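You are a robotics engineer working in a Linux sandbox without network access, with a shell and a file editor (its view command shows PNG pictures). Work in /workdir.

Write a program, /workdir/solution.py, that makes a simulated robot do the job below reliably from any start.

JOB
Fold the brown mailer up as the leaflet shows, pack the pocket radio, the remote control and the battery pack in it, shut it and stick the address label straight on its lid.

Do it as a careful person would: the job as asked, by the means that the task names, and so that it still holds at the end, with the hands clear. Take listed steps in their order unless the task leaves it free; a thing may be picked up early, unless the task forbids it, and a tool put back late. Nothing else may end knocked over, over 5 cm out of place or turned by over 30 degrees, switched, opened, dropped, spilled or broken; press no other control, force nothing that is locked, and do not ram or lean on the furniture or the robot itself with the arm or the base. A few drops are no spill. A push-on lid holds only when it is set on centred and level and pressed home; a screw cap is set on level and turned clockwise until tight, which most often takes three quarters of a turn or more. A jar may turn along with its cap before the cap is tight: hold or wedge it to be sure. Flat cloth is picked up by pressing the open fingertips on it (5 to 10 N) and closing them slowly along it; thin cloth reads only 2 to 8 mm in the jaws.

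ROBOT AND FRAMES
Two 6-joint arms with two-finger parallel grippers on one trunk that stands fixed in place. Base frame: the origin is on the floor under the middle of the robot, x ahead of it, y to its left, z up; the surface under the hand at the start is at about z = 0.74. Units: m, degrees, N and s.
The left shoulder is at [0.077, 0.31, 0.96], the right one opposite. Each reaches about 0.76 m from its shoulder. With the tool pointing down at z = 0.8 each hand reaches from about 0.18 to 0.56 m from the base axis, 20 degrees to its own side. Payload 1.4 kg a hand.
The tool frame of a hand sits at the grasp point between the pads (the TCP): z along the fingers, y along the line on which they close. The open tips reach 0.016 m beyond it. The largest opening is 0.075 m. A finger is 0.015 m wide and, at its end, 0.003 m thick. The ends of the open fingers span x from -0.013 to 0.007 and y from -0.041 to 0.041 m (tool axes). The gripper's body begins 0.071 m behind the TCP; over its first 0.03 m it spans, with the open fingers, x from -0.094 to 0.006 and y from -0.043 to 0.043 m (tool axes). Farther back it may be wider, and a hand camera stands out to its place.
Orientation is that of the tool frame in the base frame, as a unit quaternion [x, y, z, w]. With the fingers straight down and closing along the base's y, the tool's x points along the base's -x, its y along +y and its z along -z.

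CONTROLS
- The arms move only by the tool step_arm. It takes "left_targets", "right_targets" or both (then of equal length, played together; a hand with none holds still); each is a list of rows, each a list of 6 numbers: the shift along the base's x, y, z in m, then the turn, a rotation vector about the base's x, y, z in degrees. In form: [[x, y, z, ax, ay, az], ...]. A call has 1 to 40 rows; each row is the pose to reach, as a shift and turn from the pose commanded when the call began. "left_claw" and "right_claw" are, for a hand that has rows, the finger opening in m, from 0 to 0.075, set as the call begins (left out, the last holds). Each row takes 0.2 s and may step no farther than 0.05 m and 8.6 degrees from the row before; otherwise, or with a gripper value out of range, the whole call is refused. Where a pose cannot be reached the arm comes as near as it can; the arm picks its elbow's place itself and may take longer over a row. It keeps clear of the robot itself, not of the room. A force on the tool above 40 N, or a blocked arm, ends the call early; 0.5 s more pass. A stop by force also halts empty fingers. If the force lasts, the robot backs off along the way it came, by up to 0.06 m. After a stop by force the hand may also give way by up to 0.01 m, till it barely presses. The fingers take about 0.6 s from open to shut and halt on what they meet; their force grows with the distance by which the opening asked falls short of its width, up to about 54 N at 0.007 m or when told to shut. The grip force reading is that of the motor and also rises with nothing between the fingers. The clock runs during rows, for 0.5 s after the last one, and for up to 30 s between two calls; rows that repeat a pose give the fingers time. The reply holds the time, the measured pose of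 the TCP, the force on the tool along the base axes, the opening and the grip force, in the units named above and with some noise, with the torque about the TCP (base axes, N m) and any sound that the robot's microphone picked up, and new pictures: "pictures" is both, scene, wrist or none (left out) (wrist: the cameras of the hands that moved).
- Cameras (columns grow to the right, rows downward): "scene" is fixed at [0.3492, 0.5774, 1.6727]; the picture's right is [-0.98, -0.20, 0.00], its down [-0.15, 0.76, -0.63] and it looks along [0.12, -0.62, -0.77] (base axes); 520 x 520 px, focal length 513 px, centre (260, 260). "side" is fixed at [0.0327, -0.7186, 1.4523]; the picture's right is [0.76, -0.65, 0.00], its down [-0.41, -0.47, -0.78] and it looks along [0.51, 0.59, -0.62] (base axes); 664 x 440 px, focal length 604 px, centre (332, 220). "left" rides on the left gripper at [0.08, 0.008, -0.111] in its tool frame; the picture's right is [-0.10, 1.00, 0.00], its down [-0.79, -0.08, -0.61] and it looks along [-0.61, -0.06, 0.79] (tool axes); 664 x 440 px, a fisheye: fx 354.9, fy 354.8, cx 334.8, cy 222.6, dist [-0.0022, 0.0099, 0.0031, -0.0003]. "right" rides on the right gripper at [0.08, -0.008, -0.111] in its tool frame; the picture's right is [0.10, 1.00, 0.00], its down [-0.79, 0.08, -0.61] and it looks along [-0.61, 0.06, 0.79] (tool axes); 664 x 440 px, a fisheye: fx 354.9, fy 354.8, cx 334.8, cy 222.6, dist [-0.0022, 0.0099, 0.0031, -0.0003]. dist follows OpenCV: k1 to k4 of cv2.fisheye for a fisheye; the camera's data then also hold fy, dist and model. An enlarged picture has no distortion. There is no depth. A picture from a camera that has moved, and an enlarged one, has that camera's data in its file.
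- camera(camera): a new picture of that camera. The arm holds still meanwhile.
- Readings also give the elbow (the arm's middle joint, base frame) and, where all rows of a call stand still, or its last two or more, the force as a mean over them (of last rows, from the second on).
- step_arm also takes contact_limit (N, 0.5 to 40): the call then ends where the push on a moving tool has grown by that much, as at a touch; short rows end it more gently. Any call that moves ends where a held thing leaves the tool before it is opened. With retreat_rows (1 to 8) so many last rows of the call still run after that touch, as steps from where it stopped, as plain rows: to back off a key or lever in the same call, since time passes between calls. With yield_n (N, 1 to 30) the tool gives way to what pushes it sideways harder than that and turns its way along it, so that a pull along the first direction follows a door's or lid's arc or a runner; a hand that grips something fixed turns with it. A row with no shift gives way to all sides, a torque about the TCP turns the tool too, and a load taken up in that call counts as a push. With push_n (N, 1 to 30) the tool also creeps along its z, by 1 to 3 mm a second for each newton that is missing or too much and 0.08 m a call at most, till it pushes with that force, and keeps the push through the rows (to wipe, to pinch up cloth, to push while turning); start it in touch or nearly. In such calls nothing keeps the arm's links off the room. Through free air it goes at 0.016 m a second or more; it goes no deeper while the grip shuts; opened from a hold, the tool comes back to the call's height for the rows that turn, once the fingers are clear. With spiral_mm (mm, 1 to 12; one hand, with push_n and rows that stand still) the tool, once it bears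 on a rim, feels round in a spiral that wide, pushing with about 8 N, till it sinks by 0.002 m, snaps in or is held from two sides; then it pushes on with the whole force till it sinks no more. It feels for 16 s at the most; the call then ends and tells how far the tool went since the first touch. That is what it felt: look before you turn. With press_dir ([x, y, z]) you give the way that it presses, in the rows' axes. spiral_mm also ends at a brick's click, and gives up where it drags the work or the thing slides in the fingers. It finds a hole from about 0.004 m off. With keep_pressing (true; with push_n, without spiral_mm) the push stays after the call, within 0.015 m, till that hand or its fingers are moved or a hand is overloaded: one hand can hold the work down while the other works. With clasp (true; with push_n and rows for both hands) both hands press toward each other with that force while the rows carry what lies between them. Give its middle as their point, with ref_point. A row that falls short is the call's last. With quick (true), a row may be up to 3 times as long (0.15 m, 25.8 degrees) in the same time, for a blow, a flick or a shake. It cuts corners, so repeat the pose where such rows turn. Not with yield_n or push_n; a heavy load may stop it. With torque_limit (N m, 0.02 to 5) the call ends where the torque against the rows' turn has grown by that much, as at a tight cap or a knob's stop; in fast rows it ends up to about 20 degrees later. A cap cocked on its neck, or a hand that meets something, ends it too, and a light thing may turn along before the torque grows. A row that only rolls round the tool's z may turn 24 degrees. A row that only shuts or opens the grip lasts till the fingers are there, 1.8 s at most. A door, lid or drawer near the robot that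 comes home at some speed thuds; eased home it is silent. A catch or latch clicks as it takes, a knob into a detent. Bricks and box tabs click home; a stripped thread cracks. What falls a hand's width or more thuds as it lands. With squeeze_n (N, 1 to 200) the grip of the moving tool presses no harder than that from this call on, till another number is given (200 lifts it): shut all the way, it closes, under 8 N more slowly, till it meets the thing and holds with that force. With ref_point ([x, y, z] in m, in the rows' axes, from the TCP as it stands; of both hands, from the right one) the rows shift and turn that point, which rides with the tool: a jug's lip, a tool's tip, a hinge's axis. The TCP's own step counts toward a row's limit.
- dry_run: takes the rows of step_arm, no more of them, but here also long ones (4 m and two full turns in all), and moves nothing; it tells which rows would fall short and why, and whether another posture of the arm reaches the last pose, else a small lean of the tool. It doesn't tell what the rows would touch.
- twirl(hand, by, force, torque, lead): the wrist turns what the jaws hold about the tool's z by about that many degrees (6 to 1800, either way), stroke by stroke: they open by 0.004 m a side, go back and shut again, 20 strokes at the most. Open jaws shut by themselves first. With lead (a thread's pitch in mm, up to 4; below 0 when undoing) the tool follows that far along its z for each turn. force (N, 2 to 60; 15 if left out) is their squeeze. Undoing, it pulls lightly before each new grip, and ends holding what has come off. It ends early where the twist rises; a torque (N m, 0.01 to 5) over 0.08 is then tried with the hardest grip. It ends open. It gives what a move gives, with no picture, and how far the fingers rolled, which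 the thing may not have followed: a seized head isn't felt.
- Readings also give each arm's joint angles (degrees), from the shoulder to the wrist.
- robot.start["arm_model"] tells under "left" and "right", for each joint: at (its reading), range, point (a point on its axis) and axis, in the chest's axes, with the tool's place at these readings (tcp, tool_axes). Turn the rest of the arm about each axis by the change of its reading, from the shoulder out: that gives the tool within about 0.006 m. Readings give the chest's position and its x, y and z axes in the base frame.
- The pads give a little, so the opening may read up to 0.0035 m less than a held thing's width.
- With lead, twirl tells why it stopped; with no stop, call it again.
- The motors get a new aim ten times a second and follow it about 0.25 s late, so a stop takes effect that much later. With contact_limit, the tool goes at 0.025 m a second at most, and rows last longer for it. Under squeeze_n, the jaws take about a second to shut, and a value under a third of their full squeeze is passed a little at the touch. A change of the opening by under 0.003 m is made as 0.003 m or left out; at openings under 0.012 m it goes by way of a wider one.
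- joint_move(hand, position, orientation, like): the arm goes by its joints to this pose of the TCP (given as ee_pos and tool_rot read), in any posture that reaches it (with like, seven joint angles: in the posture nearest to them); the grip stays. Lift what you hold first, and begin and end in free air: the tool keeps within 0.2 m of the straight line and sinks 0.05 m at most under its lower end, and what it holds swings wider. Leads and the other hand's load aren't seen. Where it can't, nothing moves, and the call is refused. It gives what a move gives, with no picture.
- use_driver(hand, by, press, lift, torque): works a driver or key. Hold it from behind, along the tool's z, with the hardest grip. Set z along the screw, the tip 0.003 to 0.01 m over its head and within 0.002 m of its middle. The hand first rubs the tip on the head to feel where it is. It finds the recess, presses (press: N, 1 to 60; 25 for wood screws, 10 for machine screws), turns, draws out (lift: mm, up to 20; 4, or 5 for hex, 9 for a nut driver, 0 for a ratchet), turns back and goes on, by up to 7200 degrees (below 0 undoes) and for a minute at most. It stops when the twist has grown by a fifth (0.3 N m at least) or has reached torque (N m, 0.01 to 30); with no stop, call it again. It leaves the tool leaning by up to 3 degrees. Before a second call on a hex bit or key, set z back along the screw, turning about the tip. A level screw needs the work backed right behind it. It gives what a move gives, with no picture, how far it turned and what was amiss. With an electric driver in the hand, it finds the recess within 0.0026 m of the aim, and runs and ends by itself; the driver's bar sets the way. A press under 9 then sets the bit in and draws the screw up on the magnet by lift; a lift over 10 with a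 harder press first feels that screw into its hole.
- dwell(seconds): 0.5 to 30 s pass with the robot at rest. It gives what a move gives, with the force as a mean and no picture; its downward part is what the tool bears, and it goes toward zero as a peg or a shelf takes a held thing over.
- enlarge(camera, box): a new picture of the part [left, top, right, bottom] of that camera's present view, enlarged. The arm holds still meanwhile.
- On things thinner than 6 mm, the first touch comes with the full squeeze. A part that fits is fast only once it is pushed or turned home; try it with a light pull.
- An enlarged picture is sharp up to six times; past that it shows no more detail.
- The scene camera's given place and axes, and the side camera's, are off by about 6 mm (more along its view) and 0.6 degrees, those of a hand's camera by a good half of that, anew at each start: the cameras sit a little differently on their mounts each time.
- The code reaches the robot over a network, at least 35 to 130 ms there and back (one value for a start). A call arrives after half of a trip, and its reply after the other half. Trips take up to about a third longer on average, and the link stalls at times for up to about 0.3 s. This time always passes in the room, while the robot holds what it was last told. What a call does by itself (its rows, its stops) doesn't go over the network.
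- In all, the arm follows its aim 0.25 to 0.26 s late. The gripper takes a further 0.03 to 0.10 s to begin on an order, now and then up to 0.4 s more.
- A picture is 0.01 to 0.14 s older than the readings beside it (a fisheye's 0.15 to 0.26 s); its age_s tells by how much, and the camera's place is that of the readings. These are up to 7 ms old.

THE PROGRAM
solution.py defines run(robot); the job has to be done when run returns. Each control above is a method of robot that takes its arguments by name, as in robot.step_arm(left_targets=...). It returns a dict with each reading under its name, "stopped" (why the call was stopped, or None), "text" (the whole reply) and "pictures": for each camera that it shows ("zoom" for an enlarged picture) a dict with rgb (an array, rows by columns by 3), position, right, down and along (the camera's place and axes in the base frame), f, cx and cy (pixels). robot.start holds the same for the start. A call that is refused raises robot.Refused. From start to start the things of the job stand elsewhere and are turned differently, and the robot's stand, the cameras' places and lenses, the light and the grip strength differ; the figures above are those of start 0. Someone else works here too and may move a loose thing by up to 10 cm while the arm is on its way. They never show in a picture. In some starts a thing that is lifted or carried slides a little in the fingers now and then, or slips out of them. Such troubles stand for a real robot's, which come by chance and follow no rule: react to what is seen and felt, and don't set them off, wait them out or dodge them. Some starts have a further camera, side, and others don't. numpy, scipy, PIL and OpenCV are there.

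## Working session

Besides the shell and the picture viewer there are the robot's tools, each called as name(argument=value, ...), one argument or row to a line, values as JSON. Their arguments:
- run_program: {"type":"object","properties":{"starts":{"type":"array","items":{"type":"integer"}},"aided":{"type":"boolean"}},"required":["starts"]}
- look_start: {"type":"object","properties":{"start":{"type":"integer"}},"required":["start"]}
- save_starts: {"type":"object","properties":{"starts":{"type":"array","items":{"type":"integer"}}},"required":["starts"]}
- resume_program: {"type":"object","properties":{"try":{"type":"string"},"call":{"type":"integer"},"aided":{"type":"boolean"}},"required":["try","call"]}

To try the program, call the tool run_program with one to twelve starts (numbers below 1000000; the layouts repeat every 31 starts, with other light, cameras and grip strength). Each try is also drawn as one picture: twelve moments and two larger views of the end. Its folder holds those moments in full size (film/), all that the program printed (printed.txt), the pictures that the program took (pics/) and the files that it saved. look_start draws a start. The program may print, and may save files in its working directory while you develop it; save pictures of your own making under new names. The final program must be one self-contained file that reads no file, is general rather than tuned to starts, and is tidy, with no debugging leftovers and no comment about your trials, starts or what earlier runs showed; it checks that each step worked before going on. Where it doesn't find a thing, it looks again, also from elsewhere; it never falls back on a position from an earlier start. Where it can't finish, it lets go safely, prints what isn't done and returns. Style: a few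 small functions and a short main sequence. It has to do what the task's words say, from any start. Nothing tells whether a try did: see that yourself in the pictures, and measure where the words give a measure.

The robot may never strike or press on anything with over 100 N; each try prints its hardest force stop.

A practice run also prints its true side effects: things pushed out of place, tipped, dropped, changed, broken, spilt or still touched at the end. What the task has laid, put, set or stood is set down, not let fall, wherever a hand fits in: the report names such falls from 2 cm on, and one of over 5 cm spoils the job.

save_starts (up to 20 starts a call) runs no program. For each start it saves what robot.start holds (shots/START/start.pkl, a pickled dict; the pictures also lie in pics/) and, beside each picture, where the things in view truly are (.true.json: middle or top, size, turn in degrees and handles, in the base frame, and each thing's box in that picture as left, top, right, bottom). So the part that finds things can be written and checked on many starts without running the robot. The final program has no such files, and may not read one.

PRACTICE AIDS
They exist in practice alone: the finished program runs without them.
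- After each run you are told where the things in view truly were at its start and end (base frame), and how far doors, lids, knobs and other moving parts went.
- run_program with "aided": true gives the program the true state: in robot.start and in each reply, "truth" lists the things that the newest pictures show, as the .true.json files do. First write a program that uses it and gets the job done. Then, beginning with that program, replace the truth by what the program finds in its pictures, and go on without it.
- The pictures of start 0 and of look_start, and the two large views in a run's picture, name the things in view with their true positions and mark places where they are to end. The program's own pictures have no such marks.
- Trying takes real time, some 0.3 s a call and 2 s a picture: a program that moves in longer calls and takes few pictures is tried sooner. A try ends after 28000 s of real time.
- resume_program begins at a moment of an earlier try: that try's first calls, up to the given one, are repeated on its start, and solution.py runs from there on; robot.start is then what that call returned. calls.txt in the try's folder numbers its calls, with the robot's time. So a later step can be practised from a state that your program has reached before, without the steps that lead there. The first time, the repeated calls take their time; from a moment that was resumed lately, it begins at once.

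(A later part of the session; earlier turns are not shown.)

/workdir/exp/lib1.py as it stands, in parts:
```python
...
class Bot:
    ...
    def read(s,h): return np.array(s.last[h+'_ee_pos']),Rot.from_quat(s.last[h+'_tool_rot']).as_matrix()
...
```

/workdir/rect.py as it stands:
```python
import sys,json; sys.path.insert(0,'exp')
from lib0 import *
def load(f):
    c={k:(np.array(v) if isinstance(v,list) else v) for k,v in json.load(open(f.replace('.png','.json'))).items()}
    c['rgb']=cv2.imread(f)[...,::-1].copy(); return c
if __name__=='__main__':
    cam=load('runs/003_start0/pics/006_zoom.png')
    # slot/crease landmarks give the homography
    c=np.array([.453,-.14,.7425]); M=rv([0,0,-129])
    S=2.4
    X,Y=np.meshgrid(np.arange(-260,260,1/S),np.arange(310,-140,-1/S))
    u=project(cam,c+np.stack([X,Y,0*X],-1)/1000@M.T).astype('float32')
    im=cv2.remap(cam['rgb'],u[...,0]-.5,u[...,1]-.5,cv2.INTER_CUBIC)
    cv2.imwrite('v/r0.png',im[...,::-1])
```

```bash
cd /workdir; cat exp/s2.py; for e in e27 e28 e29 e30 e31 e32; do echo "#### $e"; cat exp/$e.py; done
```

```text
UP=np.array([0,0,1.])
class Wall:
    def __init__(s,b,h,hinge,out,L,pitch,sy,K=.41):
        s.b,s.h,s.L,s.pitch,s.sy,s.K=b,h,L,pitch,sy,K; s.out=np.array([*out,0.]); s.ax=np.cross(s.out,UP); s.c=np.array([*hinge,1.3]); s.o='left' if h=='right' else 'right'
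    def d(s,t): return s.out*cd(t)+UP*sd(t)
    def n(s,t): return s.out*sd(t)-UP*cd(t)
    def M(s,t): return s.K*np.radians(.42*t+9.3)
    def H(s,rho,pitch=None): R=rv(s.ax*rho)@frame((0,0,-1),s.out*s.sy)@rv([0,s.pitch if pitch is None else pitch,0]); return dict(z=R[:,2],y=R[:,1])
    def rise(s,th,u=15,end=75):
        b,h,L,c,d,n=s.b,s.h,s.L,s.c,s.d,s.n; W=b.W
        ov=(L*sd(th)+1.3-6-6*abs(sd(s.pitch)))/cd(u); w=lambda t:max(3,ov/np.tan(np.radians(t+u))+3)
        P=lambda t,g,w_:W(c+L*d(t)-d(90-u)*ov-n(90-u)*(w_/2-g),F=(0,0,-3*(t>th)),**s.H(-u))
        w0=min(75,w(th)+18); p,Q,F=P(th,9,w0); bk=b.M@d(90-u)
        b.go(**{h:[(p+bk*.025+[0,0,.03],Q,F),(p+bk*.02,Q,F)],h+'_claw':w0/1e3}); b.go(**{h:[(p,Q,F)]},step=.005)
        r=b.go(**{h:[P(th,0,w(th))],h+'_claw':0},squeeze_n=25,hold=3)
        r=b.go(**{h:[P(t,0,w(t)) for t in np.arange(th+4,50,4)]},step=.006); print('rise',r[h+'_opening'],np.round(tip(b,h)),angles(b,h))
        r=b.go(**{h:[P(t,0,w(t)) for t in np.arange(52,end+1,4)],h+'_claw':0},squeeze_n=200,step=.006,hold=2); print('  ',r[h+'_opening'],np.round(tip(b,h)),angles(b,h))
        s.r=min(L-8,(tip(b,h)[2]-1.3)/sd(end))
    def push(s,t0,top=170,rr=52,pitch=None,w=34,k0=1):
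        b,h,L,c,d,n,o=s.b,s.h,s.L,s.c,s.d,s.n,s.o; W=b.W; f=(0,s.sy*w/2,0)
        push=lambda t:-n(t)*s.M(t)/(rr/1e3)
        O=lambda t,rho,k=1:W(c+rr*d(t)+n(t)*(1.3+max(0,(L-rr)*sd(90+rho-t))),f=f,F=push(t)*k,**s.H(rho,pitch))
        p,Q,F=b.aim[o]; A=lambda t,k=1:(p,Q,F+np.r_[b.M@(-push(t)*k*[1,1,0]*.6),0,0,0])
        r=b.go(**{h:[O(t0,0)],o:[A(t0)],h+'_claw':w/1e3},hold=1); print('open',np.round(tip(b,h,f)),angles(b,h))
        for T in (np.arange(t0+5,121,6),np.arange(122,top+1,6)):
            r=b.go(**{h:[O(t,0) for t in T],o:[A(t) for t in T]},hold=1); print(T[-1],np.round(tip(b,h,f)),np.round(tip(b,o)),np.round(r[h+'_ft_force']),angles(b,h))
        T=np.linspace(top,76,16); k=lambda t:max(0,(t-88)/(top-88))
        r=b.go(**{h:[O(t,0,k(t)) for t in T],o:[A(t,k(t)) for t in T]})
        b.go(**{h:[W(c+rr*d(76)+UP*50,f=f,**s.H(0,pitch))]}); print('rest',angles(b,h))
def unhold(b,h,dz=.06):
    p,Q,F=b.aim[h]; b.go(**{h:[(p,Q,F*0),(p+[0,0,dz],Q,F*0)]})
def grab_front(b,h,X=45,th=81,to=88,r=32,pitch=-35,N=6):
    s=-1 if h=='left' else 1; w=Wall(b,h,(s*X,-54),(0,-1),67.5,pitch,s); W=b.W
    P=lambda t,r,F=0:W(w.c+r*w.d(t),F=(0,0,-F),**w.H(t-90))
    b.go(**{h:[P(th,105),P(th,r)],h+'_claw':.035},step=.02); b.go(**{h:[P(th,r)],h+'_claw':0},squeeze_n=200,hold=3)
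    r_=b.go(**{h:[P(to,r,N)]},hold=1); print('grab',r_[h+'_opening'],np.round(tip(b,h)),angles(b,h)); return w
def front_ear(b,h,th,e0,gaps,z=34,pitch=-35):
    s=-1 if h=='left' else 1; w=Wall(b,h,(s*95,-54),(0,-1),67.5,pitch,s); W=b.W; H=w.H(th-90); X=np.array([s,0,0.]); I=-w.n(th)
    def P(x,y,op,z=z): return W(w.c+w.d(th)*z+X*x+I*y,f=(0,-s*op/2,0),**H)
    arc=lambda e:(30*cd(e)+13*sd(e),30*sd(e)-9*cd(e))
    b.go(**{h:[P(*arc(e0-30),60,100),P(*arc(e0-30),60)],h+'_claw':.06})
    b.go(**{h:[P(*arc(e),60) for e in np.arange(e0-15,121,15)]+[P(-16,30,60)]},step=.012); print('ear',np.round(tip(b,h)),angles(b,h))
    for g in gaps:
        r=b.go(**{h:[P(-16,g-2,g)],h+'_claw':g/1e3},hold=3,squeeze_n=25); print(' ',g,r[h+'_opening'],angles(b,h))
        b.go(**{h:[P(-16,30,60),P(16,34,60)],h+'_claw':.06},step=.012,hold=1); print('  rest',angles(b,h))
        if g!=gaps[-1]: b.go(**{h:[P(-16,30,60)]},step=.012)
    b.go(**{h:[P(16,34,60,100)]})
def ear_push(b,h,sy,th,e0,e1,z=34,pitch=-35,rr=30):
    s=-1 if h=='left' else 1; w=Wall(b,h,(s*95,sy*54),(0,sy),67.5,pitch,-s*sy); W=b.W; H=w.H(th-90); X=np.array([s,0,0.]); I=-w.n(th)
    arc=lambda e:(rr*cd(e)+13*sd(e),rr*sd(e)-9*cd(e))
    P=lambda e,z=z,F=0:W(w.c+w.d(th)*z+X*arc(e)[0]+I*arc(e)[1],F=F*(I*cd(e)-X*sd(e)),**H)
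    b.go(**{h:[P(e0-30,100),P(e0-30)],h+'_claw':0})
    b.go(**{h:[P(e,F=2) for e in np.linspace(e0-15,e1,12)]},step=.012,hold=1); print('ear',np.round(tip(b,h)),angles(b,h))
    b.go(**{h:[P(e) for e in np.linspace(e1,65,6)]+[P(60,100)]},step=.012); print('  rest',angles(b,h))
def side_wall(b,h,pitch=-20,Y=0,rr=43,lift=50,sq=8):
    s=-1 if h=='left' else 1; o='left' if h=='right' else 'right'; W=b.W
    def H(lean): R=rv([0,s*lean,0])@frame((0,0,-1),(-1,0,0))@rv([0,pitch,0]); return dict(z=R[:,2],y=R[:,1])
    def P(x,z,lean,w=0,F=(0,0)): return W((s*x,Y,z),f=(0,s*w/2,0),F=(s*F[0],0,F[1]),**H(lean))
    d=lambda t:np.array([cd(t),sd(t)]); n=lambda t:np.array([sd(t),-cd(t)])
    pt=lambda a,be:np.array([98.3,1.3])+68*d(a)+6.8*d(a+be/2)+rr*d(a+be)+n(a+be)*2
    p,Q,F=b.aim[o]; b.go(**{o:[(p+[0,0,lift/1e3],Q,F*0)],h:[P(275,110,20),P(265,40,40)],h+'_claw':0})
    b.go(**{h:[P(245,14,40),P(218,14,40)]},step=.015); print('under',np.round(tip(b,h)),angles(b,h))
    b.go(**{o:[(p,Q,F*0),(p,Q,F)],h:[P(*pt(10,0),40),P(*pt(20,4),40)]},step=.01); print('hook',np.round(tip(b,h)),angles(b,h))
    b.go(**{h:[P(*pt(a,be),40-a/6,F=-1.5*n(a+be)) for a,be in ((30,8),(40,12),(50,17),(60,22),(70,28),(80,35),(88,45))]},step=.015); print('up',np.round(tip(b,h)),angles(b,h))
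    b.go(**{h:[P(*pt(88,45),25,70,F=-1.5*n(133))],h+'_claw':.07},step=.012,hold=1)
    b.go(**{h:[P(*pt(90,be),25,70,F=-2*n(80+be)) for be in (55,65,75,85,95,105)]},step=.012); print('over',np.round(tip(b,h,(0,s*35,0))),angles(b,h))
    for B in ((110,120,130),(140,150,160),(170,180,180)):
        way=[]
        for be in B:
            x,z=pt(90,be); lean=min(25,.35*(180-be)); way.append(P(x,z,lean,(99.6-x)/cd(lean),F=(0,-3)))
        r=b.go(**{h:way,h+'_claw':0},squeeze_n=sq,step=.006,hold=2); print(B[-1],r[h+'_opening'],np.round(tip(b,h)),angles(b,h))
    r=b.go(**{h:way[-1:],h+'_claw':0},squeeze_n=40,hold=4); print('sq',r[h+'_opening'],np.round(tip(b,h)),angles(b,h))
    b.go(**{h:[P(95,pt(90,180)[1],0)],h+'_claw':.04},hold=2); b.go(**{h:[P(95,110,0)]}); print('rest',angles(b,h))
def allang(b,tag=''):
    D={}
    for c in ('side','scene'):
        for t in zoom(b,c,b.P(0,40,40),.2).get('truth',[]):
            if 'now' in t and abs(t['now'])>1.5: D[''.join(w[:1] if w in('left','right') else w[:2] for w in t['name'].split()[2:])]=round(t['now'])
            elif t['name']=='brown mailer': D['M']=(*map(int,np.round(b.M.T@(t['centre']-b.c)*1e3)),t['yaw'],t['tilt'])
    print(tag,' '.join(f'{k}={v}' for k,v in D.items()))
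def back_ear(b,h,th,top=143,rr=37,z=27,wait=8):
    s=-1 if h=='left' else 1; d=np.array([0,cd(th),sd(th)]); I=np.array([0,-sd(th),cd(th)]); X=np.array([s,0,0.])
    def P(e,off=6,r=rr,F=0,up=0):
        be=np.interp(e,[0,40,80,110,140],[175,165,135,118,108]); n=I*cd(e)-X*sd(e)
        return b.W(np.array([s*95,54,1.3+up])+d*z+(X*cd(e)+I*sd(e))*r-n*off,z=tilt(55,90+s*(be-90)),y=(-1,0,0),F=F*n)
    b.go(**{h:[P(0,20,110,up=60),P(0,20,85,up=10),P(0,20)],h+'_claw':0}); print('behind',np.round(tip(b,h)),angles(b,h))
    b.go(**{h:[P(e,F=2.5) for e in range(0,81,10)]},step=.012); print('ear',np.round(tip(b,h)),angles(b,h))
    b.go(**{h:[P(e,4,F=4) for e in np.linspace(90,top,6)]},step=.012,hold=wait); print('ear',np.round(tip(b,h)),angles(b,h)); allang(b)
    b.go(**{h:[P(e) for e in np.linspace(top,65,6)]+[P(60,20,60,up=30)]},step=.012); allang(b,'rest')
def sw(b,cam,side):
    r=b.r.enlarge(camera=cam,box=[60,20,600,400]); D={t['name'][13:]:t['now'] for t in r.get('truth',[]) if 'now' in t}
    A=[D.get(k) for k in (side+' outer wall',side+' wall top',side+' inner wall',side+' front ear',side+' back ear','front wall','back wall')]
    if None in A[:3]: return A
    o,t,i=np.cumsum(A[:3]); return A,round(98.3+68*cd(o)+6.8*cd(t)+69.3*cd(i),1).item(),round(1.3+68*sd(o)+6.8*sd(t)+69.3*sd(i),1).item()
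def side_wall(b,h,pitch=-25,Y=0,rr=43,lift=60,sq=8):
    s=-1 if h=='left' else 1; o='left' if h=='right' else 'right'; W=b.W
    def H(lean): R=rv([0,s*lean,0])@frame((0,0,-1),(-1,0,0))@rv([0,pitch,0]); return dict(z=R[:,2],y=R[:,1])
    def P(x,z,lean,w=0,F=(0,0)): return W((s*x,Y,z),f=(0,s*w/2,0),F=(s*F[0],0,F[1]),**H(lean))
    d=lambda t:np.array([cd(t),sd(t)]); n=lambda t:np.array([sd(t),-cd(t)])
    pt=lambda a,be:np.array([98.3,1.3])+68*d(a)+6.8*d(a+be/2)+rr*d(a+be)+n(a+be)*2
    p,Q,F=b.aim[o]; b.go(**{o:[(p+[0,0,lift/1e3],Q,F*0)],h:[P(275,110,30),P(275,50,45)],h+'_claw':0}); allang(b,'lifted')
    b.go(**{h:[P(250,28,45),P(212,28,45)]},step=.015); print('under',np.round(tip(b,h)),*sw(b,h,h))
    b.go(**{o:[(p,Q,F*0),(p,Q,F)],h:[P(*pt(14,0),45),P(*pt(20,4),42)]},step=.01); print('hook',np.round(tip(b,h)),*sw(b,h,h))
    b.go(**{h:[P(*pt(a,be),40-a/6,F=-1.5*n(a+be)) for a,be in ((30,8),(40,12),(50,17),(60,22),(70,28),(80,35),(88,45))]},step=.015); print('up',np.round(tip(b,h)),*sw(b,h,h))
    b.go(**{h:[P(*pt(88,45),25,70,F=-1.5*n(133))],h+'_claw':.07},step=.012,hold=1)
    b.go(**{h:[P(*pt(90,be),25,70,F=-2*n(80+be)) for be in (55,65,75,85,95,105)]},step=.012); print('over',np.round(tip(b,h,(0,s*35,0))),*sw(b,h,h))
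    for B in ((110,120,130),(140,150,160),(170,180,180)):
        way=[]
        for be in B:
            x,z=pt(90,be); lean=min(25,.35*(180-be)); way.append(P(x,z,lean,(99.6-x)/cd(lean),F=(0,-3)))
        r=b.go(**{h:way,h+'_claw':0},squeeze_n=sq,step=.006,hold=2); print(B[-1],r[h+'_opening'],np.round(tip(b,h)),*sw(b,h,h))
    return P
def side_wall(b,h,G,pitch=-28,Y=-15,lift=55,sq=8):
    s=-1 if h=='left' else 1; o='left' if h=='right' else 'right'; W=b.W
    def H(lean): R=rv([0,s*lean,0])@frame((0,0,-1),(-1,0,0))@rv([0,pitch,0]); return dict(z=R[:,2],y=R[:,1])
    def P(x,z,lean,w=0,F=(0,0),Y=Y): return W((s*x,Y,z),f=(0,s*w/2,0),F=(s*F[0],0,F[1]),**H(lean))
    show=lambda tag,w=0:print(tag,b.last[h+'_opening'],np.round(tip(b,h,(0,s*w/2,0))),*sw(b,h,h))
    p,Q,F=G(74,8); b.go(**{o:[(p,Q,F*0),(p+[0,0,lift/1e3],Q,F*0)],h:[P(275,110,30),P(270,50,50,Y=-32)],h+'_claw':0})
    b.go(**{h:[P(250,25,50,Y=-32),P(215,18,50,Y=-32)]},step=.015); show('under')
    b.go(**{o:[(p,Q,F*0),(p,Q,F)],h:[P(213,32,50,Y=-25),P(205,55,50)]},step=.01); show('hook')
    b.go(**{h:[P(182,85,50),P(140,92,50,F=(-1.5,0))]},step=.015); show('65')
    b.go(**{h:[P(102,92,50,F=(-2,0))]},step=.012); show('90')
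    b.go(**{h:[P(102,92,50,70,F=(-2,0))],o:[G(90,10)],h+'_claw':.07},step=.012,hold=1); show('open',70)
    b.go(**{h:[P(101,38,50,-70,F=(-4,0))]},step=.012); show('in',70)
    b.go(**{h:[P(101,35,l,-70,F=(-2,-2)) for l in (40,30,20)]},step=.012); show('turn',70)
    r=b.go(**{h:[P(101,z,l,-w,F=(0,-3)) for z,l,w in ((34,15,55),(32,10,40),(30,5,25),(28,0,10))],h+'_claw':0},squeeze_n=sq,step=.005,hold=3); show('shut')
    return P
def SP(b,h,pitch=-28,Y=-15):
    s=-1 if h=='left' else 1
    def P(x,z,lean,w=0,F=(0,0),Y=Y):
        R=rv([0,s*lean,0])@frame((0,0,-1),(-1,0,0))@rv([0,pitch,0]); return b.W((s*x,Y,z),f=(0,s*w/2,0),F=(s*F[0],0,F[1]),z=R[:,2],y=R[:,1])
    return P,lambda tag,w=0:print(tag,b.last[h+'_opening'],np.round(tip(b,h,(0,s*w/2,0))),*sw(b,h,h))
def outer_up(b,h,G,lift=50):
    o='left' if h=='right' else 'right'; P,show=SP(b,h)
    p,Q,F=G(83,8); b.go(**{o:[(p,Q,F*0),(p+[0,0,lift/1e3],Q,F*0)],h:[P(275,120,30),P(270,55,50,Y=-25)],h+'_claw':0})
    b.go(**{h:[P(250,27,50,Y=-25),P(215,20,50,Y=-25)]},step=.015); show('under')
    b.go(**{o:[(p,Q,F*0),(p,Q,F)],h:[P(213,32,50,Y=-20),P(205,55,50)]},step=.01)
    b.go(**{h:[P(182,85,50),P(140,92,50,F=(-1.5,0)),P(100,85,50,F=(-2,0))]},step=.015,hold=12); show('90')
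    b.go(**{h:[P(140,90,50),P(190,70,50),P(235,110,45),P(220,170,35)]},step=.02); show('rest')
def holder(b,h,X,r=30,pitch=-35):
    s=-1 if h=='left' else 1; w=Wall(b,h,(X,-54),(0,-1),67.5,pitch,s)
    return lambda t,F:b.W(w.c+r*w.d(t),F=(0,0,-F),T=w.ax*w.K*np.radians(t-87),**w.H(t-90))
def letgo(b,h,up=.08,w=.03):
    p,Q,F=b.aim[h]; b.go(**{h:[(p,Q,F*0)],h+'_claw':w},hold=2); b.go(**{h:[(p+[0,0,up],Q,F*0)]})
def ear_holder(b,h,a=33,hh=38):
    s=-1 if h=='left' else 1
    def E(th,F=0,out=0,X=97):
        d=np.array([0,cd(th),sd(th)]); I=np.array([0,-sd(th),cd(th)]); R=frame((0,0,-1),(-1,0,0))@rv([0,39-th,0])
        return b.W(np.array([s*X,54,1.3])+d*hh+I*a-R[:,2]*out,z=R[:,2],y=R[:,1],F=(0,0,-F))
    return E
def roll(b,h,mid=None,sq=8):
    P,show=SP(b,h)
    b.go(**{h:[P(235,165,35),P(250,100,45),P(240,55,50),P(195,50,50),P(180,85,50)],h+'_claw':0})
    b.go(**{h:[P(140,95,50,F=(-1.5,0)),P(102,105,50,F=(-2,0))]},step=.012); show('90')
    b.go(**{h:[P(102,105,50,70,F=(-2,0))],h+'_claw':.07},**(mid or {}),step=.012,hold=1); show('open',70)
    def A(be,F=2):
        x,z=92+45*cd(90+be),70+45*sd(90+be); l=np.interp(be,[50,90,120,150,180],[50,35,22,10,0]); x=min(x,89); w=min(70,(100-x)/cd(l)); return P(x,z,l,w,F=(-F*cd(be),-F*sd(be)-1))
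    b.go(**{h:[P(80,104,50,70,F=(-2,0)),A(55)]},step=.012); show('in',70)
    b.go(**{h:[A(70),A(85),A(100)],h+'_claw':.06},step=.012); show('turn',60)
    for B in ((110,120,130),(140,150,160),(170,180,180)):
        r=b.go(**{h:[A(x,0) for x in B],h+'_claw':0},squeeze_n=sq,step=.006,hold=2); show(B[-1])
    return P,show
#### e27
FROM='066'
def run(robot):
    b=start14(robot); W=b.W; E=ear_holder(b,'right',a=24,hh=42)
    b.go(right=[E(45,out=130,X=104),E(45,out=50,X=104),E(45,X=104)],right_claw=.035); b.go(right=[E(45,X=100)],right_claw=0,squeeze_n=200,hold=3); print(b.last['right_opening'],tip(b,'right'))
    b.go(right=[E(t,(t-45)/2.5) for t in range(50,81,5)],hold=2); print(tip(b,'right')); allang(b)
    b.go(left=[holder(b,'left',tip(b,'left')[0])(95,5)],hold=8); b.go(left=[holder(b,'left',tip(b,'left')[0])(87,0)])
    letgo(b,'left',.11); b.go(left=[W((-200,-20,180),z=tilt(35,0),y=(0,1,0)),W((-225,-15,170),z=tilt(35,20),y=(-1,0,0))]); b.locate(); allang(b)
    P,show=roll(b,'left',dict(right=[E(94,18,X=96)])); allang(b)
    P,show=SP(b,'left',-40,22)
    b.go(left=[P(95,26,0)],left_claw=.016,hold=3); show('loose')
    b.go(left=[P(95,25,0)],left_claw=0,squeeze_n=3,hold=8); show('sq3')
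    for F in (10,20,28): b.go(left=[P(95,19,0,F=(0,-F))],hold=2); show(F); print(b.last['left_ft_force'])
    allang(b)
#### e28
FROM='067'
def run(robot):
    b=start14(robot); W=b.W; E=ear_holder(b,'right',a=24,hh=42)
    P,show=roll(b,'left',dict(right=[E(96,18,X=96)])); allang(b)
    P,show=SP(b,'left',-40,22)
    b.go(left=[P(95,26,0)],left_claw=.016,hold=3); show('loose')
    b.go(left=[P(95,25,0)],left_claw=0,squeeze_n=3,hold=8); show('sq3')
    for F in (10,20,28): b.go(left=[P(95,19,0,F=(0,-F))],hold=2); show(F); print(b.last['left_ft_force'])
    allang(b)
#### e29
FROM='069'
def run(robot):
    b=start14(robot); W=b.W; b.locate(); X=-tip(b,'left')[0]
    def go(tag,way,**k):
        r=b.go(left=way,**k); print(tag,round(r['left_ft_force'][2]),end=' '); show('')
    P,show=SP(b,'left',-45,25)
    go('loose',[P(X,28,0)],left_claw=.013,hold=3)
    go('sq',[P(95,26,0)],left_claw=0,squeeze_n=20,hold=4)
    go('sq3',[P(95,26,0)],left_claw=0,squeeze_n=3,hold=4)
    for F in (8,16,24,30): go(F,[P(95,19,0,F=(0,-F))],hold=4)
    for sq in (8,16): go(('sq',sq),[P(95,19,0,F=(0,-30))],left_claw=0,squeeze_n=sq,hold=4)
    go('sq3',[P(95,19,0,F=(0,-30))],left_claw=0,squeeze_n=3,hold=4)
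    for l in (-4,-8,4): go(('lean',l),[P(95-l*.9,19,l,F=(0,-30))],hold=4)
#### e30
FROM='070'
def run(robot):
    b=start14(robot); W=b.W
    letgo(b,'right',0,.025); p,Q,F=b.aim['right']; P,show=SP(b,'right',-42,15); b.go(right=[P(96,65,0),P(96,110,0,Y=0),W((150,-15,170),z=tilt(35,160),y=(-1,0,0))])
    P,show=SP(b,'left',-35,10)
    b.go(left=[P(96,30,0)],left_claw=.03,hold=4); show('free'); allang(b); b.locate(); P,show=SP(b,'left',-35,10)
    b.go(left=[P(95,35,0)],left_claw=0,squeeze_n=200,hold=3); b.go(left=[P(95,35,0,F=(0,-12))]); show('anchor')
    h='right'; P,show=SP(b,h)
    b.go(**{h:[P(235,165,35),P(250,100,45),P(240,55,50),P(195,50,50),P(180,85,50)],h+'_claw':0})
    b.go(**{h:[P(140,95,50,F=(-1.5,0)),P(102,105,50,F=(-2,0))]},step=.012); show('90')
    b.go(**{h:[P(102,105,50,70,F=(-2,0))],h+'_claw':.07},step=.012,hold=1); show('open',70)
    def A(be,F=2):
        x,z=92+45*cd(90+be),70+45*sd(90+be); l=np.interp(be,[50,90,120,150,180],[50,35,22,10,0]); x=min(x,89); w=min(70,(100-x)/cd(l)); return P(x,z+np.interp(be,[100,150,180],[0,6,8]),l,w,F=(-F*cd(be),-F*sd(be)-1))
    b.go(**{h:[P(80,104,50,70,F=(-2,0)),A(55)]},step=.012); show('in',70)
    b.go(**{h:[A(70),A(85),A(100)],h+'_claw':.06},step=.012); show('turn',60)
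    for B in ((110,120,130),(140,150,160),(170,180,180)):
        r=b.go(**{h:[A(x,0) for x in B],h+'_claw':0},squeeze_n=20,step=.006,hold=2); show(B[-1])
    for l,F in ((0,8),(-4,12),(-8,12),(-12,12),(-12,20)):
        b.go(**{h:[P(95-l*.6,30,l,F=(0,-F))]},hold=2); show((l,F))
    allang(b)
#### e31
FROM='072'
def run(robot):
    b=start14(robot); W=b.W; h='right'; P,show=SP(b,h)
    for sq in (35,200):
        b.go(right=[P(93,33,0)],right_claw=0,squeeze_n=sq,hold=4); show(sq)
    if b.last['right_opening']>.012:
        for l in (4,8): b.go(right=[P(95-l*.6,35,l)],hold=2); show(l)
    b.go(right=[P(95,30,0)],right_claw=0,squeeze_n=20,hold=2); show('20')
    for l,F in ((0,8),(-4,12),(-8,12),(-12,12),(-12,20)):
        b.go(**{h:[P(95-l*.6,30,l,F=(0,-F))]},hold=2); show((l,F))
    allang(b)
#### e32
FROM='073'
def run(robot):
    b=start14(robot); W=b.W; h='right'; P,show=SP(b,h)
    b.go(right=[P(95,32,-6)],right_claw=.03,hold=2); b.go(right=[P(94,30,3)],hold=3); show('free')
    b.go(right=[P(94,30,3)],right_claw=0,squeeze_n=200,hold=3); show('sq')
    for l,F in ((-2,12),(-6,15),(-10,15)):
        b.go(**{h:[P(95-l*.6,30,l,F=(0,-F))]},hold=2); show((l,F))
    b.go(right=[P(95,32,-2)],right_claw=.03,hold=3); show('free')
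    letgo(b,'left',.09); b.go(right=[P(95,120,0)]); allang(b); b.locate(); print(b.c,b.M[:2,0])
    b.go(right=[W((200,-30,200),z=tilt(30,170),y=(-1,0,0))],left=[W((-200,-30,200),z=tilt(20,10),y=(-1,0,0))])
    b.c0=b.c; b.M0=b.M
    R=frame((np.sin(.9),-.1,-np.cos(.9)),(0,1,0)); b.go(right=[(np.array([.33,-.43,.87]),R,np.zeros(6))]); b.r.camera(camera='right')
    R=frame((np.sin(.2),0,-np.cos(.2)),(0,1,0)); b.go(right=[(np.array([.46,-.43,.87]),R,np.zeros(6))]); b.r.camera(camera='right')
    zoom(b,'side',np.array([.44,-.43,.8]),.09); zoom(b,'scene',np.array([.44,-.43,.8]),.09)
```

```bash
cd /workdir; python3 - <<'EOF'
import re
s=open('exp/s3.py').read()
parts=re.split(r'(?m)^(?=def )',s); D={}
for p in parts:
    m=re.match(r'def (\w+)',p)
    if m: D[m.group(1)]=p
for k in ('pack','lid_back','lidpt','wings'): print(D[k],end='')
EOF
for e in e38 e11; do echo "#### $e"; cat exp/$e.py; done; cat exp/model.py; cat coll.py
```

```text
def pack(b,xy,yaw,width,goal,pitch,zrel=0,roll=0,proll=4,turn=0):
    h='left'; y=np.array([cd(yaw),sd(yaw),0]); R0=frame((0,0,-1),y); R=rv(R0[:,0]*-roll)@R0@rv([0,pitch,0]); Z=np.zeros(6); p=np.array([*xy,.74]); up=np.array([0,0,1e-3]); low=2+6*abs(sd(pitch))+(width/2+10)*sd(roll)
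    b.go(left=[(p+up*130,R,Z),(p+up*30,R,Z)],left_claw=min(75,width+20)/1e3); b.go(left=[(p+up*low,R,Z)],step=.008)
    r=b.go(left=[(p+up*low,R,Z)],left_claw=0,squeeze_n=30,hold=4); print('grip',r['left_opening'],np.round((b.pose(h)[0]-p)*1e3,1),R[:,2].round(2))
    Q=rv([proll,0,0])@frame((0,0,-1),(0,1,0))@rv([0,pitch,0]); z0=zrel+5+6*abs(sd(pitch))+(width/2+4)*sd(proll)
    P=lambda z,dx=0,dy=0:b.W((goal[0]+dx,goal[1]-(z-z0)*sd(proll)+dy,z),z=Q[:,2],y=Q[:,1])
    r=b.go(left=[(p+up*115,R,Z),P(115,-190,-40),P(115,-30,-30),P(105),P(z0+12)],left_claw=(width-8)/1e3); r=b.go(left=[P(z0)],step=.005,left_claw=(width-8)/1e3); print('place',r['left_opening'],np.round(tip(b,h),1),np.round(r['left_ft_force']))
    b.go(left=[P(z0)],left_claw=(width+8)/1e3,hold=2); b.go(left=[P(105),P(115,-30,-30),P(115,-190,-40)],step=.025); allang(b)
def lid_back(b,h,X=-45,to=-58,s=90):
    def P(t,off=0,F=0):
        d=np.array([0,-sd(t),cd(t)]); n=np.array([0,cd(t),sd(t)])
        return b.W(np.array([X,54,69.5])+d*s-n*(off+5),z=tilt(52,65),y=(-1,.4,0),F=n*F)
    b.go(**{h:[P(5,40)],h+'_claw':0}); b.go(**{h:[P(t,F=1.5) for t in np.linspace(5,to,10)]},step=.012,hold=8); print('back',np.round(tip(b,h)),angles(b,h))
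    b.go(**{h:[P(t) for t in np.linspace(to,0,6)]}); allang(b,'rest')
def lidpt(t,X,s,m): return np.array([X,54,69.5])+s*np.array([0,-sd(t),cd(t)])+m*np.array([0,-cd(t),-sd(t)])
def wings(b,t0,t1=49,t2=29,top=96,p=28,s=71,d=44,cx=.425):
    def P(sg,t,ph,out=0,k=0,up=0,X=0):
        dl=np.array([0,-sd(t),cd(t)]); m=np.array([0,-cd(t),-sd(t)]); w=np.array([sg,0,0])*cd(ph)+m*sd(ph)
        z=-(dl*cd(p)+w*sd(p)); x=w*cd(p)-dl*sd(p)
        return b.W(np.array([sg*(87.3+X),54,69.5])+(s+up)*dl+d*w-z*out,z=z,y=np.cross(z,x),F=(0,0,-1.5*k),T=k*(-sg*dl*.2*np.radians(.47*ph)+np.array([.18*np.radians(.47*t),0,0])))
    both=lambda f,**k:b.go(left=f(-1),right=f(1),**k)
    show=lambda tag:(print(tag,np.round(tip(b,'left')),np.round(tip(b,'right')),b.last['left_opening'],b.last['right_opening'],end=' '),allang(b))
    b.c=b.c+b.M[:,1]*-s*sd(t0)/1e3; b.ang=dict(TRAY,lid=0)
    both(lambda sg:[P(sg,0,0,60,X=40),P(sg,0,0,60)],left_claw=.04,right_claw=.04); both(lambda sg:[P(sg,0,0)],step=.015)
    both(lambda sg:[P(sg,0,0)],left_claw=0,right_claw=0,squeeze_n=200,hold=3); show('pinch'); del b.ang
    b.c[:2]=cx,0; b.M=rv([0,0,-90])
    both(lambda sg:[P(sg,3,a,k=1) for a in np.linspace(0,top,9)],hold=1); show('fold')
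    both(lambda sg:[P(sg,t,top,k=1) for t in np.linspace(3,t1,10)],step=.008,hold=12); show(t1)
    both(lambda sg:[P(sg,t,90) for t in np.linspace(t1,t2,5)],step=.008); b.ang=dict(TRAY,lid=t2,wingL=88,wingR=88)
    both(lambda sg:[P(sg,t2,88)],left_claw=.024,right_claw=.024,hold=2); both(lambda sg:[P(sg,t2,88,40),P(sg,t2,88,40,X=70)],step=.015); show('rest')
#### e38
FROM='074'
def run(robot):
    b=start14(robot); W=b.W; P,show=SP(b,'right'); b.ang=dict(TRAY)
    b.go(right=[W((250,-30,200),z=tilt(20,170),y=(-1,0,0)),P(95,120,0),P(95,34,0)],right_claw=.035); b.go(right=[P(95,34,0),P(95,34,0,F=(0,-8))],right_claw=0,squeeze_n=200,hold=3); del b.ang
    lid_back(b,'left',to=-30); b.ang=dict(TRAY,lid=-11); b.go(left=[W((-200,-30,200),z=tilt(20,10),y=(-1,0,0))])
    b.c=np.array([.395,-.01,.74]); b.M=rv([0,0,-83]); b.go(right=[P(95,34,0)],step=.015)
    letgo(b,'right',.09); b.go(right=[W((270,-30,200),z=tilt(20,170),y=(-1,0,0))]); b.locate()
    pack(b,(.462,.275),-116+90,38,(-10,0),-15)
    pack(b,(.336,.222),-84+90,54,(-10,2),-15,16)
    pack(b,(.545,.192),-96+90,30,(-10,2),-15,32,roll=15)
    b.go(left=[W((-220,-10,200),z=tilt(25,10),y=(0,1,0))],right=[W((220,-10,200),z=tilt(25,170),y=(0,-1,0))]); b.locate()
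    b.M=b.M@rv([0,0,-3]); wings(b,-11)
#### e11
FROM='026'
def allang(b,tag=''):
    D={}
    for c in ('side','scene'):
        for t in zoom(b,c,b.P(0,40,40),.2).get('truth',[]):
            if 'now' in t and abs(t['now'])>1.5: D[''.join(w[:1] if w in('left','right') else w[:2] for w in t['name'].split()[2:])]=round(t['now'])
            elif t['name']=='brown mailer': D['M']=(*map(int,np.round(b.M.T@(t['centre']-b.c)*1e3)),t['yaw'],t['tilt'])
    print(tag,' '.join(f'{k}={v}' for k,v in D.items()))
def run(robot):
    b=start14(robot); W=b.W; b.locate(); h='right'; o='left'; X=60
    w=Wall(b,h,(X,-54),(0,-1),67.5,-20,1); w.rise(17); b.locate()
    r0=w.r
    b.go(right=[W(w.c+r0*w.d(t),F=(0,0,-5),T=w.ax*.25,**w.H(t-90+4)) for t in (80,85,90)],hold=15); allang(b,'held')
    b.go(right=[W(w.c+r0*w.d(t),**w.H(-15)) for t in (80,70,60,50)]); p,Q,F=b.aim[h]
    b.go(right=[(p,Q,F)],right_claw=.05,hold=1); b.go(right=[(p+[0,0,.04],Q,F)]); b.locate(); allang(b,'rest')
    w.pitch=-30; w.rise(44); b.locate(); allang(b)
    if b.last['right_opening']<.001: return
    t=tip(b,h); X=t[0]; r=min(45,t[2]/sd(75))
    def P(be,Fd=0,Fy=0):
        al=75+.29*be; hp=np.array([X,54-108*cd(be),1.3+108*sd(be)]); F=np.array([0,Fy,-Fd])
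        return W(hp+r*w.d(al),F=F,T=np.cross(-r*w.d(al)/1e3,F),**w.H(al-90))
    b.go(right=[P(10),P(20)],step=.01)
    b.M=rv([0,0,-103]); b.c=np.array([.37,-.1,.74])-b.M[:,1]*.054; b.go(right=[P(20)],step=.01,hold=1); allang(b,'drag')
    hold(b,o,(-50,130),16,z=tilt(42,0),y=(0,1,0))
    Fd=lambda be:np.interp(be,[20,75,125,145],[0,12,12,10]); Fy=lambda be:np.interp(be,[20,45,75,90,120,145],[2,7,6,4,0,-1])
    b.go(right=[P(be,Fd(be),Fy(be)) for be in range(25,91,5)],hold=1); print(np.round(tip(b,h))); allang(b,'90')
    p,Q,F=b.aim[o]; b.go(left=[(p,Q,F*0),(p+[0,0,.04],Q,F*0),(b.P(-190,130,190),Q,F*0)])
    b.go(right=[P(be,Fd(be),Fy(be)) for be in range(95,121,5)],hold=1); print(np.round(tip(b,h))); allang(b,'120')
    b.go(right=[P(be,Fd(be),Fy(be)) for be in range(125,146,5)],hold=10); print(np.round(tip(b,h)),b.last['right_ft_force']); allang(b,'145')
    b.go(right=[P(be,Fd(be)*(be-80)/65) for be in range(140,79,-5)]+[P(be) for be in range(75,-1,-5)],hold=1); allang(b,'back')
def _mirror(P): return [(-x,y) for x,y in P[::-1]]
_ear=[(95,57),(142,57.5),(145,60),(145,104),(120,119),(95,120)]
_right={
 'fear':('front',(95,0),(0,-1),[(x,-y) for x,y in _ear[::-1]]),
 'bear':('back',(95,0),(0,-1),_ear),
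 'outer':('base',(98.3,0),(0,-1),[(98.3,-55),(166.3,-55),(166.3,55),(98.3,55)]),
 'top':('outer',(166.3,0),(0,-1),[(166.3,-51.5),(173.1,-51.5),(173.1,51.5),(166.3,51.5)]),
 'inner':('top',(173.1,0),(0,-1),[(173.1,-51.5),(240,-48.5),(240,48.5),(173.1,51.5)]),
 'wing':('lid',(87.3,0),(0,-1),[(87.3,125),(104,128.5),(120,138),(135,151.5),(147,168),(147,199),(87.3,219.5)])}
PANELS={
 'base':(None,(0,0),(1,0),[(-98.3,-54),(98.3,-54),(98.3,54),(-98.3,54)]),
 'front':('base',(0,-54),(-1,0),[(-95,-121.5),(-10,-121.5),(-7,-114.5),(0,-111.5),(7,-114.5),(10,-121.5),(95,-121.5),(95,-54),(-95,-54)]),
 'back':('base',(0,54),(1,0),[(-95,54),(95,54),(95,122.2),(-95,122.2)]),
 'lid':('back',(0,122.2),(1,0),[(-87.3,122.2),(87.3,122.2),(87.3,227.4),(-87.3,227.4)]),
 'flap':('lid',(0,227.4),(1,0),[(-83,227.4),(83,227.4),(83,271),(80.5,280),(74,286.5),(65,289),(-65,289),(-74,286.5),(-80.5,280),(-83,271)])}
for _n,(_p,(_x,_y),(_a,_b),_P) in _right.items():
    PANELS[_n+'R']=(_p if _p in PANELS else _p+'R',(_x,_y),(_a,_b),_P)
    PANELS[_n+'L']=(_p if _p in PANELS else _p+'L',(-_x,_y),(_a,-_b),_mirror(_P))
def panel_frames(ang):
    F={}
    for n,(par,pt,ax,_) in PANELS.items():
        R=rv(np.array([*ax,0])*ang.get(n,0)); c=np.array([*pt,0])/1000
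        P,t=F[par] if par else (np.eye(3),np.zeros(3))
        F[n]=(P@R,t+P@(c-R@c))
    return F
def flat_outline(step=5):
    pts=[];nrm=[]
    polys=[np.array(v[3],np.float32) for v in PANELS.values()]
    for P in polys:
        for a,b in zip(P,np.roll(P,-1,0)):
            L=np.linalg.norm(b-a); t=(b-a)/L; n=np.array([t[1],-t[0]]); k=max(1,int(L/step))
            for i in range(k):
                p=a+(b-a)*(i+.5)/k
                if all(cv2.pointPolygonTest(Q,tuple(map(float,p+n*d)),False)<0 for Q in polys for d in (2,7)): pts.append([*p,1.3]); nrm.append([*n,0])
    return np.array(pts)/1000,np.array(nrm)
def brownness(rgb):
    f=cv2.GaussianBlur(rgb.astype(np.float32),(0,0),1.)
    return (f[...,0]-f[...,2])/(f.sum(-1)+30),f.mean(-1)
def sample(im,u):
    return cv2.remap(im,(u[...,0]-.5).astype(np.float32),(u[...,1]-.5).astype(np.float32),cv2.INTER_LINEAR,borderMode=cv2.BORDER_REPLICATE)
def fit_flat(cam,M,c,sig=(.08,.08,.08,.02,.02,.02),ranges=(40,25,15,8,5,3,3),piv=None):
    from scipy.optimize import least_squares
    P,N=flat_outline(); B,V=brownness(cam['rgb']); H,W=B.shape
    P=P@M.T+c; N=N@M.T; piv=c if piv is None else piv
    mv=lambda x,Q:(Q-piv)@Rot.from_rotvec(x[:3]).as_matrix().T+piv+x[3:]
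    x=np.zeros(6)
    for k in ranges:
        u=project(cam,mv(x,P)); n=project(cam,mv(x,P+N*.001))-u
        t=project(cam,mv(x,P+np.cross(N,M[:,2])*.001))-u; t/=np.linalg.norm(t,axis=1)[:,None]
        n-=t*(n*t).sum(1)[:,None]; n/=np.linalg.norm(n,axis=1)[:,None]
        s=np.arange(-k-3,k+3.1,.5); U=u[:,None]+s[None,:,None]*n[:,None]
        b=sample(B,U); v=sample(V,U)
        g=b[:,:-12]-b[:,12:]; g2=b[:,4:-8]-b[:,8:-4]
        dark=np.minimum(v[:,:-12],v[:,12:])<.45*np.median(v)
        sc=np.where(dark|(g<.04),0,g+g2); j=np.argmax(sc*(1-.3*np.abs(s[6:-6])/k),1); d=s[6:-6][j]
        e=u+d[:,None]*n
        ok=(sc[np.arange(len(j)),j]>.06)&(e[:,0]>3)&(e[:,0]<W-3)&(e[:,1]>3)&(e[:,1]<H-3)
        f=lambda x:np.r_[((project(cam,mv(x,P[ok]))-e[ok])*n[ok]).sum(1),x/sig*.5]
        x=least_squares(f,x,loss='cauchy',f_scale=max(.7,k/5),x_scale=sig).x
    res=f(x)[:-6]
    return x,mv(x,P),ok,res
"""design aid: clearance between gripper and card, in the box frame (mm)"""
import numpy as np, cv2
from scipy.spatial import cKDTree
exec(open('/workdir/exp/lib1.py').read()); exec(open('/workdir/exp/model.py').read())
def boxpts(lo,hi,d=5):
    g=[np.linspace(a,b,max(2,int((b-a)/d)+1)) for a,b in zip(lo,hi)]; P=np.stack(np.meshgrid(*g),-1).reshape(-1,3)
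    return P[((P<=np.array(lo)+1e-6)|(P>=np.array(hi)-1e-6)).any(1)]
def grip(w,h='right'):
    F=[]
    for s in (-1,1):
        P=[]
        for z in np.arange(16,-58,-3.):
            x0=np.interp(-z,[-16,0,20,35,45,50,60],[-6,-24,-43,-58,-75,-93,-93]); t=np.interp(-z,[-16,10,55],[2.5,5,22])
            P+=[(x,s*(w/2+y),z-16) for x in np.linspace(x0,5.5,max(2,int((5.5-x0)/4))) for y in (0,t)]
        F.append(np.array(P))
    B=boxpts((-97,-48,-101),(6,48,-76)); a=np.radians(np.arange(0,360,15))
    C=np.array([(-44.4+30*np.cos(t),30*np.sin(t),z) for t in a for z in np.arange(-215,-100,8)])
    cy=-8 if h=='right' else 8; K=boxpts((66,cy-13,-150),(94,cy+13,-122)); R=np.array([(x,cy,-136) for x in range(-18,70,5)])
    return F[0],F[1],np.r_[B,C,K,R]
_PP={}
for n,(_,_,_,P) in PANELS.items():
    P=np.array(P,np.float32); lo,hi=P.min(0),P.max(0); G=np.stack(np.meshgrid(np.arange(lo[0],hi[0],3),np.arange(lo[1],hi[1],3)),-1).reshape(-1,2)
    G=G[[cv2.pointPolygonTest(P,(float(x),float(y)),False)>=0 for x,y in G]]
    E=np.concatenate([np.linspace(a,b,int(np.linalg.norm(b-a)/2)+2) for a,b in zip(P,np.roll(P,-1,0))]); G=np.r_[G,E]; _PP[n]=np.c_[G,np.zeros(len(G))]
def card(ang):
    F=panel_frames(ang); return {n:_PP[n]@R.T+t*1e3+[0,0,1.3] for n,(R,t) in F.items()}
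def place(G,tip,R): return G@R.T+tip
def clear(T,G):
    """T: dict of trees; G points -> {panel: distance}"""
    return {n:round(float(t.query(G,distance_upper_bound=60)[0].min()),0) for n,t in T.items()}
def trees(ang,skip=()): return {n:cKDTree(p) for n,p in card(ang).items() if n not in skip}
def near(T,G,k=3):
    d=clear(T,G); d['table']=round(float(G[:,2].min()),0); return ' '.join('%s:%.0f'%(n,v) for n,v in sorted(d.items(),key=lambda x:x[1])[:k])
def draw(ang,Gs,fn='v/a.png',views=((0,0),(90,0),(0,90),(35,25))):
    C=card(ang); out=[]
    for az,el in views:
        R=rv([el-90,0,0])@rv([0,0,-az]); im=np.full((420,520,3),255,np.uint8)
        for P,col in [(p,(60+hash(n)%90,120+hash(n)%60,190)) for n,p in C.items()]+[(g,((40,40,40),(200,60,60),(60,160,60))[i%3]) for i,g in enumerate(Gs)]:
            u=(P-[0,30,90])@R.T*.8; u=np.c_[260+u[:,0],210-u[:,1]].astype(int); ok=(u>=0).all(1)&(u[:,0]<520)&(u[:,1]<420); im[u[ok,1],u[ok,0]]=col
        out.append(im)
    cv2.imwrite(fn,np.vstack([np.hstack(out[:2]),np.hstack(out[2:])]))
def reach(h,tip,R,c,yaw):
    M=rv([0,0,yaw]); Q=M@R; return margin(h,np.array([*c,.74])+M@tip/1e3-Q@TIP,Q)
def chain(h,q):
    sg=1 if h=='right' else -1
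    R=rv([0,0,sg*q[0]]); p=np.array([.06,-sg*.3,.96])+R@[.02,0,0]; out=[(p,R)]
    for a,L in ((q[1],.264),(q[2]-13.76,.2522),(q[3]+13.76,.0739)):
        R=R@rv([0,a,0]); p=p+R[:,2]*L; out.append((p,R))
    return out
_A=np.radians(np.arange(0,360,20))
_MOT=np.array([(x,r*np.cos(t),r*np.sin(t)) for t in _A for x in np.arange(-92,31,8) for r in ((30,15) if x==-92 else (30,))])
_J4=np.array([(32*np.cos(t),y,32*np.sin(t)) for t in _A for y in np.arange(-36,37,9)]+[(25*np.cos(t),25*np.sin(t),z) for t in _A for z in range(0,70,10)])
_FA=np.array([(30*np.cos(t),30*np.sin(t),z) for t in _A for z in range(20,250,12)])
def armpts(h,p,R,w):
    """base-frame point sets in mm: fingers, hand, wrist+forearm"""
    f0,f1,B=grip(w,h); q=ik(h,p-R@TIP,R); C=chain(h,q)
    return np.r_[f0,f1]@R.T+p*1e3,B@R.T+p*1e3,np.r_[_MOT@C[3][1].T+C[3][0]*1e3,_J4@C[2][1].T+C[2][0]*1e3,_FA@C[1][1].T+C[1][0]*1e3]
```

```bash
cd /workdir; cat cal2.py | head -70; python3 - <<'EOF'
import pickle
d=pickle.load(open('/workdir/shots/3/start.pkl','rb'))
print([k for k in d]); 
for c,p in d['pictures'].items(): print(c,{k:(v if k!='rgb' else v.shape) for k,v in p.items()})
EOF
```

```text
from rect import *
exec(open('exp/model.py').read())
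from scipy.optimize import least_squares
O=pickle.load(open('O.pkl','rb'))
P0,N0=flat_outline()
def torques(q):
    s=lambda a:np.sin(np.radians(a)); pit=q[1]+q[2]+q[3]; c5=s(q[4])
    t5=-np.cos(np.radians(q[4]))*np.cos(np.radians(pit))*.1
    t4=s(pit)*(.07+.1*c5); t3=t4+s(q[1]+q[2]-13.76)*.45; t2=t3+s(q[1])*.75
    return np.array([0,t2,t3,t4,t5,0])
def run(h,mode,sub=None):
    Oh=[o for o in O if o['h']==h]
    def pose(x,o):
        q=o['q']+x[:6]
        if 'f' in mode: q=q+x[15:21]*torques(o['q'])
        if 'b' in mode: q=q+x[21:27]*np.tanh((o['q']-o['qc'])/.2)
        if 'g' in mode: q=q+x[27:33]*np.tanh(torques(o['q'])/.02)
        if 's' in mode: q=q+x[33:39]*(o['q']-[40,40,80,40,90,0])/100
        return fk(h,q)
    def f(x,Os):
        out=[]
        M=rv([0,0,-82+x[14]]); P=P0@M.T+[.376+x[12]/1e3,-.081+x[13]/1e3,.7413]
        for o in Os:
            p,R=pose(x,o); C=R@rv(x[9:12])@o['mount'][1]
            cam=dict(o['cam'],position=p+R@(o['mount'][0]+x[6:9]/1e3),right=C[:,0],down=C[:,1],along=C[:,2])
            out.append((project(cam,P[o['ok']][::6])-o['uv'][o['ok']][::6]).ravel())
        return out
    sig=np.r_[[3]*6,[3]*3,[.4]*3,.5,.5,.4,[2]*24]
    Os=Oh if sub is None else Oh[:sub]
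    x=least_squares(lambda x:np.r_[np.concatenate(f(x,Os))*.3,x/sig],np.zeros(39),loss='soft_l1').x
    e=[]
    for o in Oh:
        p,R=pose(x,o); C=R@rv(x[9:12])@o['mount'][1]; cp=p+R@(o['mount'][0]+x[6:9]/1e3)
        # tcp seen in the blank's frame: by model and by the picture
        M=rv([0,0,-82+x[14]]); a=M.T@(p-[.376+x[12]/1e3,-.081+x[13]/1e3,.7413])
        loc=C.T@(p-cp); C0=np.c_[o['cam']['right'],o['cam']['down'],o['cam']['along']]
        w=o['cam']['position']+C0@loc
        w=Rot.from_rotvec(o['x'][:3]).as_matrix().T@(w-o['p']-o['x'][3:])+o['p']
        e.append((rv([0,0,-82]).T@(w-[.376,-.081,.7413])-a)*1e3)
    e=np.array(e)
    print(h,mode,sub,'px',np.round(np.sqrt(np.mean(np.concatenate(f(x,Oh))**2)),2),'tcp rms',np.round(np.sqrt((e**2).mean(0)),1),'max',np.round(abs(e).max(0),1))
    print('    dq',np.round(x[:6],2),'mount',np.round(x[6:12],1),np.round(x[12:15],1),*[ (m,np.round(x[15+6*'fbgs'.index(m):][:6],2)) for m in mode])
for h in HANDS:
    for m in ['','f','fb','fg','fs']: run(h,m)
    run(h,'',5)
['stopped', 'text', 'time_s', 'left_ee_pos', 'left_tool_rot', 'left_ft_force', 'left_wrist_torque', 'left_opening', 'left_gripper_force', 'left_joint angles', 'left_elbow', 'right_ee_pos', 'right_tool_rot', 'right_ft_force', 'right_wrist_torque', 'right_opening', 'right_gripper_force', 'right_joint angles', 'right_elbow', 'chest position', 'chest axes', 'pictures', 'arm_model']
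scene {'position': array([ 0.3088, -0.6148,  1.576 ]), 'right': array([ 0.9744, -0.2246,  0.    ]), 'down': array([-0.1691, -0.7337, -0.6581]), 'along': array([ 0.1478,  0.6413, -0.7529]), 'f': 494.9, 'cx': 260.0, 'cy': 260.0, 'age_s': 0.098, 'rgb': (520, 520, 3)}
right {'position': array([ 0.2089, -0.4288,  1.0628]), 'right': array([-0.0954,  0.9955, -0.007 ]), 'down': array([0.7888, 0.0799, 0.6094]), 'along': array([ 0.6071,  0.0526, -0.7928]), 'f': 354.9, 'cx': 334.8, 'cy': 222.6, 'fy': 354.8, 'dist': array([-0.0022,  0.0099,  0.0031, -0.0003]), 'model': 'fisheye', 'age_s': 0.162, 'rgb': (440, 664, 3)}
left {'position': array([0.2324, 0.2466, 1.0673]), 'right': array([ 0.1014,  0.9948, -0.0096]), 'down': array([ 0.7893, -0.0745,  0.6094]), 'along': array([ 0.6055, -0.0694, -0.7928]), 'f': 354.9, 'cx': 334.8, 'cy': 222.6, 'fy': 354.8, 'dist': array([-0.0022,  0.0099,  0.0031, -0.0003]), 'model': 'fisheye', 'age_s': 0.173, 'rgb': (440, 664, 3)}
side {'position': array([-0.2253,  0.9858,  2.0483]), 'right': array([-0.8327, -0.5537,  0.    ]), 'down': array([-0.3935,  0.5917, -0.7036]), 'along': array([ 0.3896, -0.5858, -0.7106]), 'f': 604.4, 'cx': 332.0, 'cy': 220.0, 'age_s': 0.065, 'rgb': (440, 664, 3)}
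```

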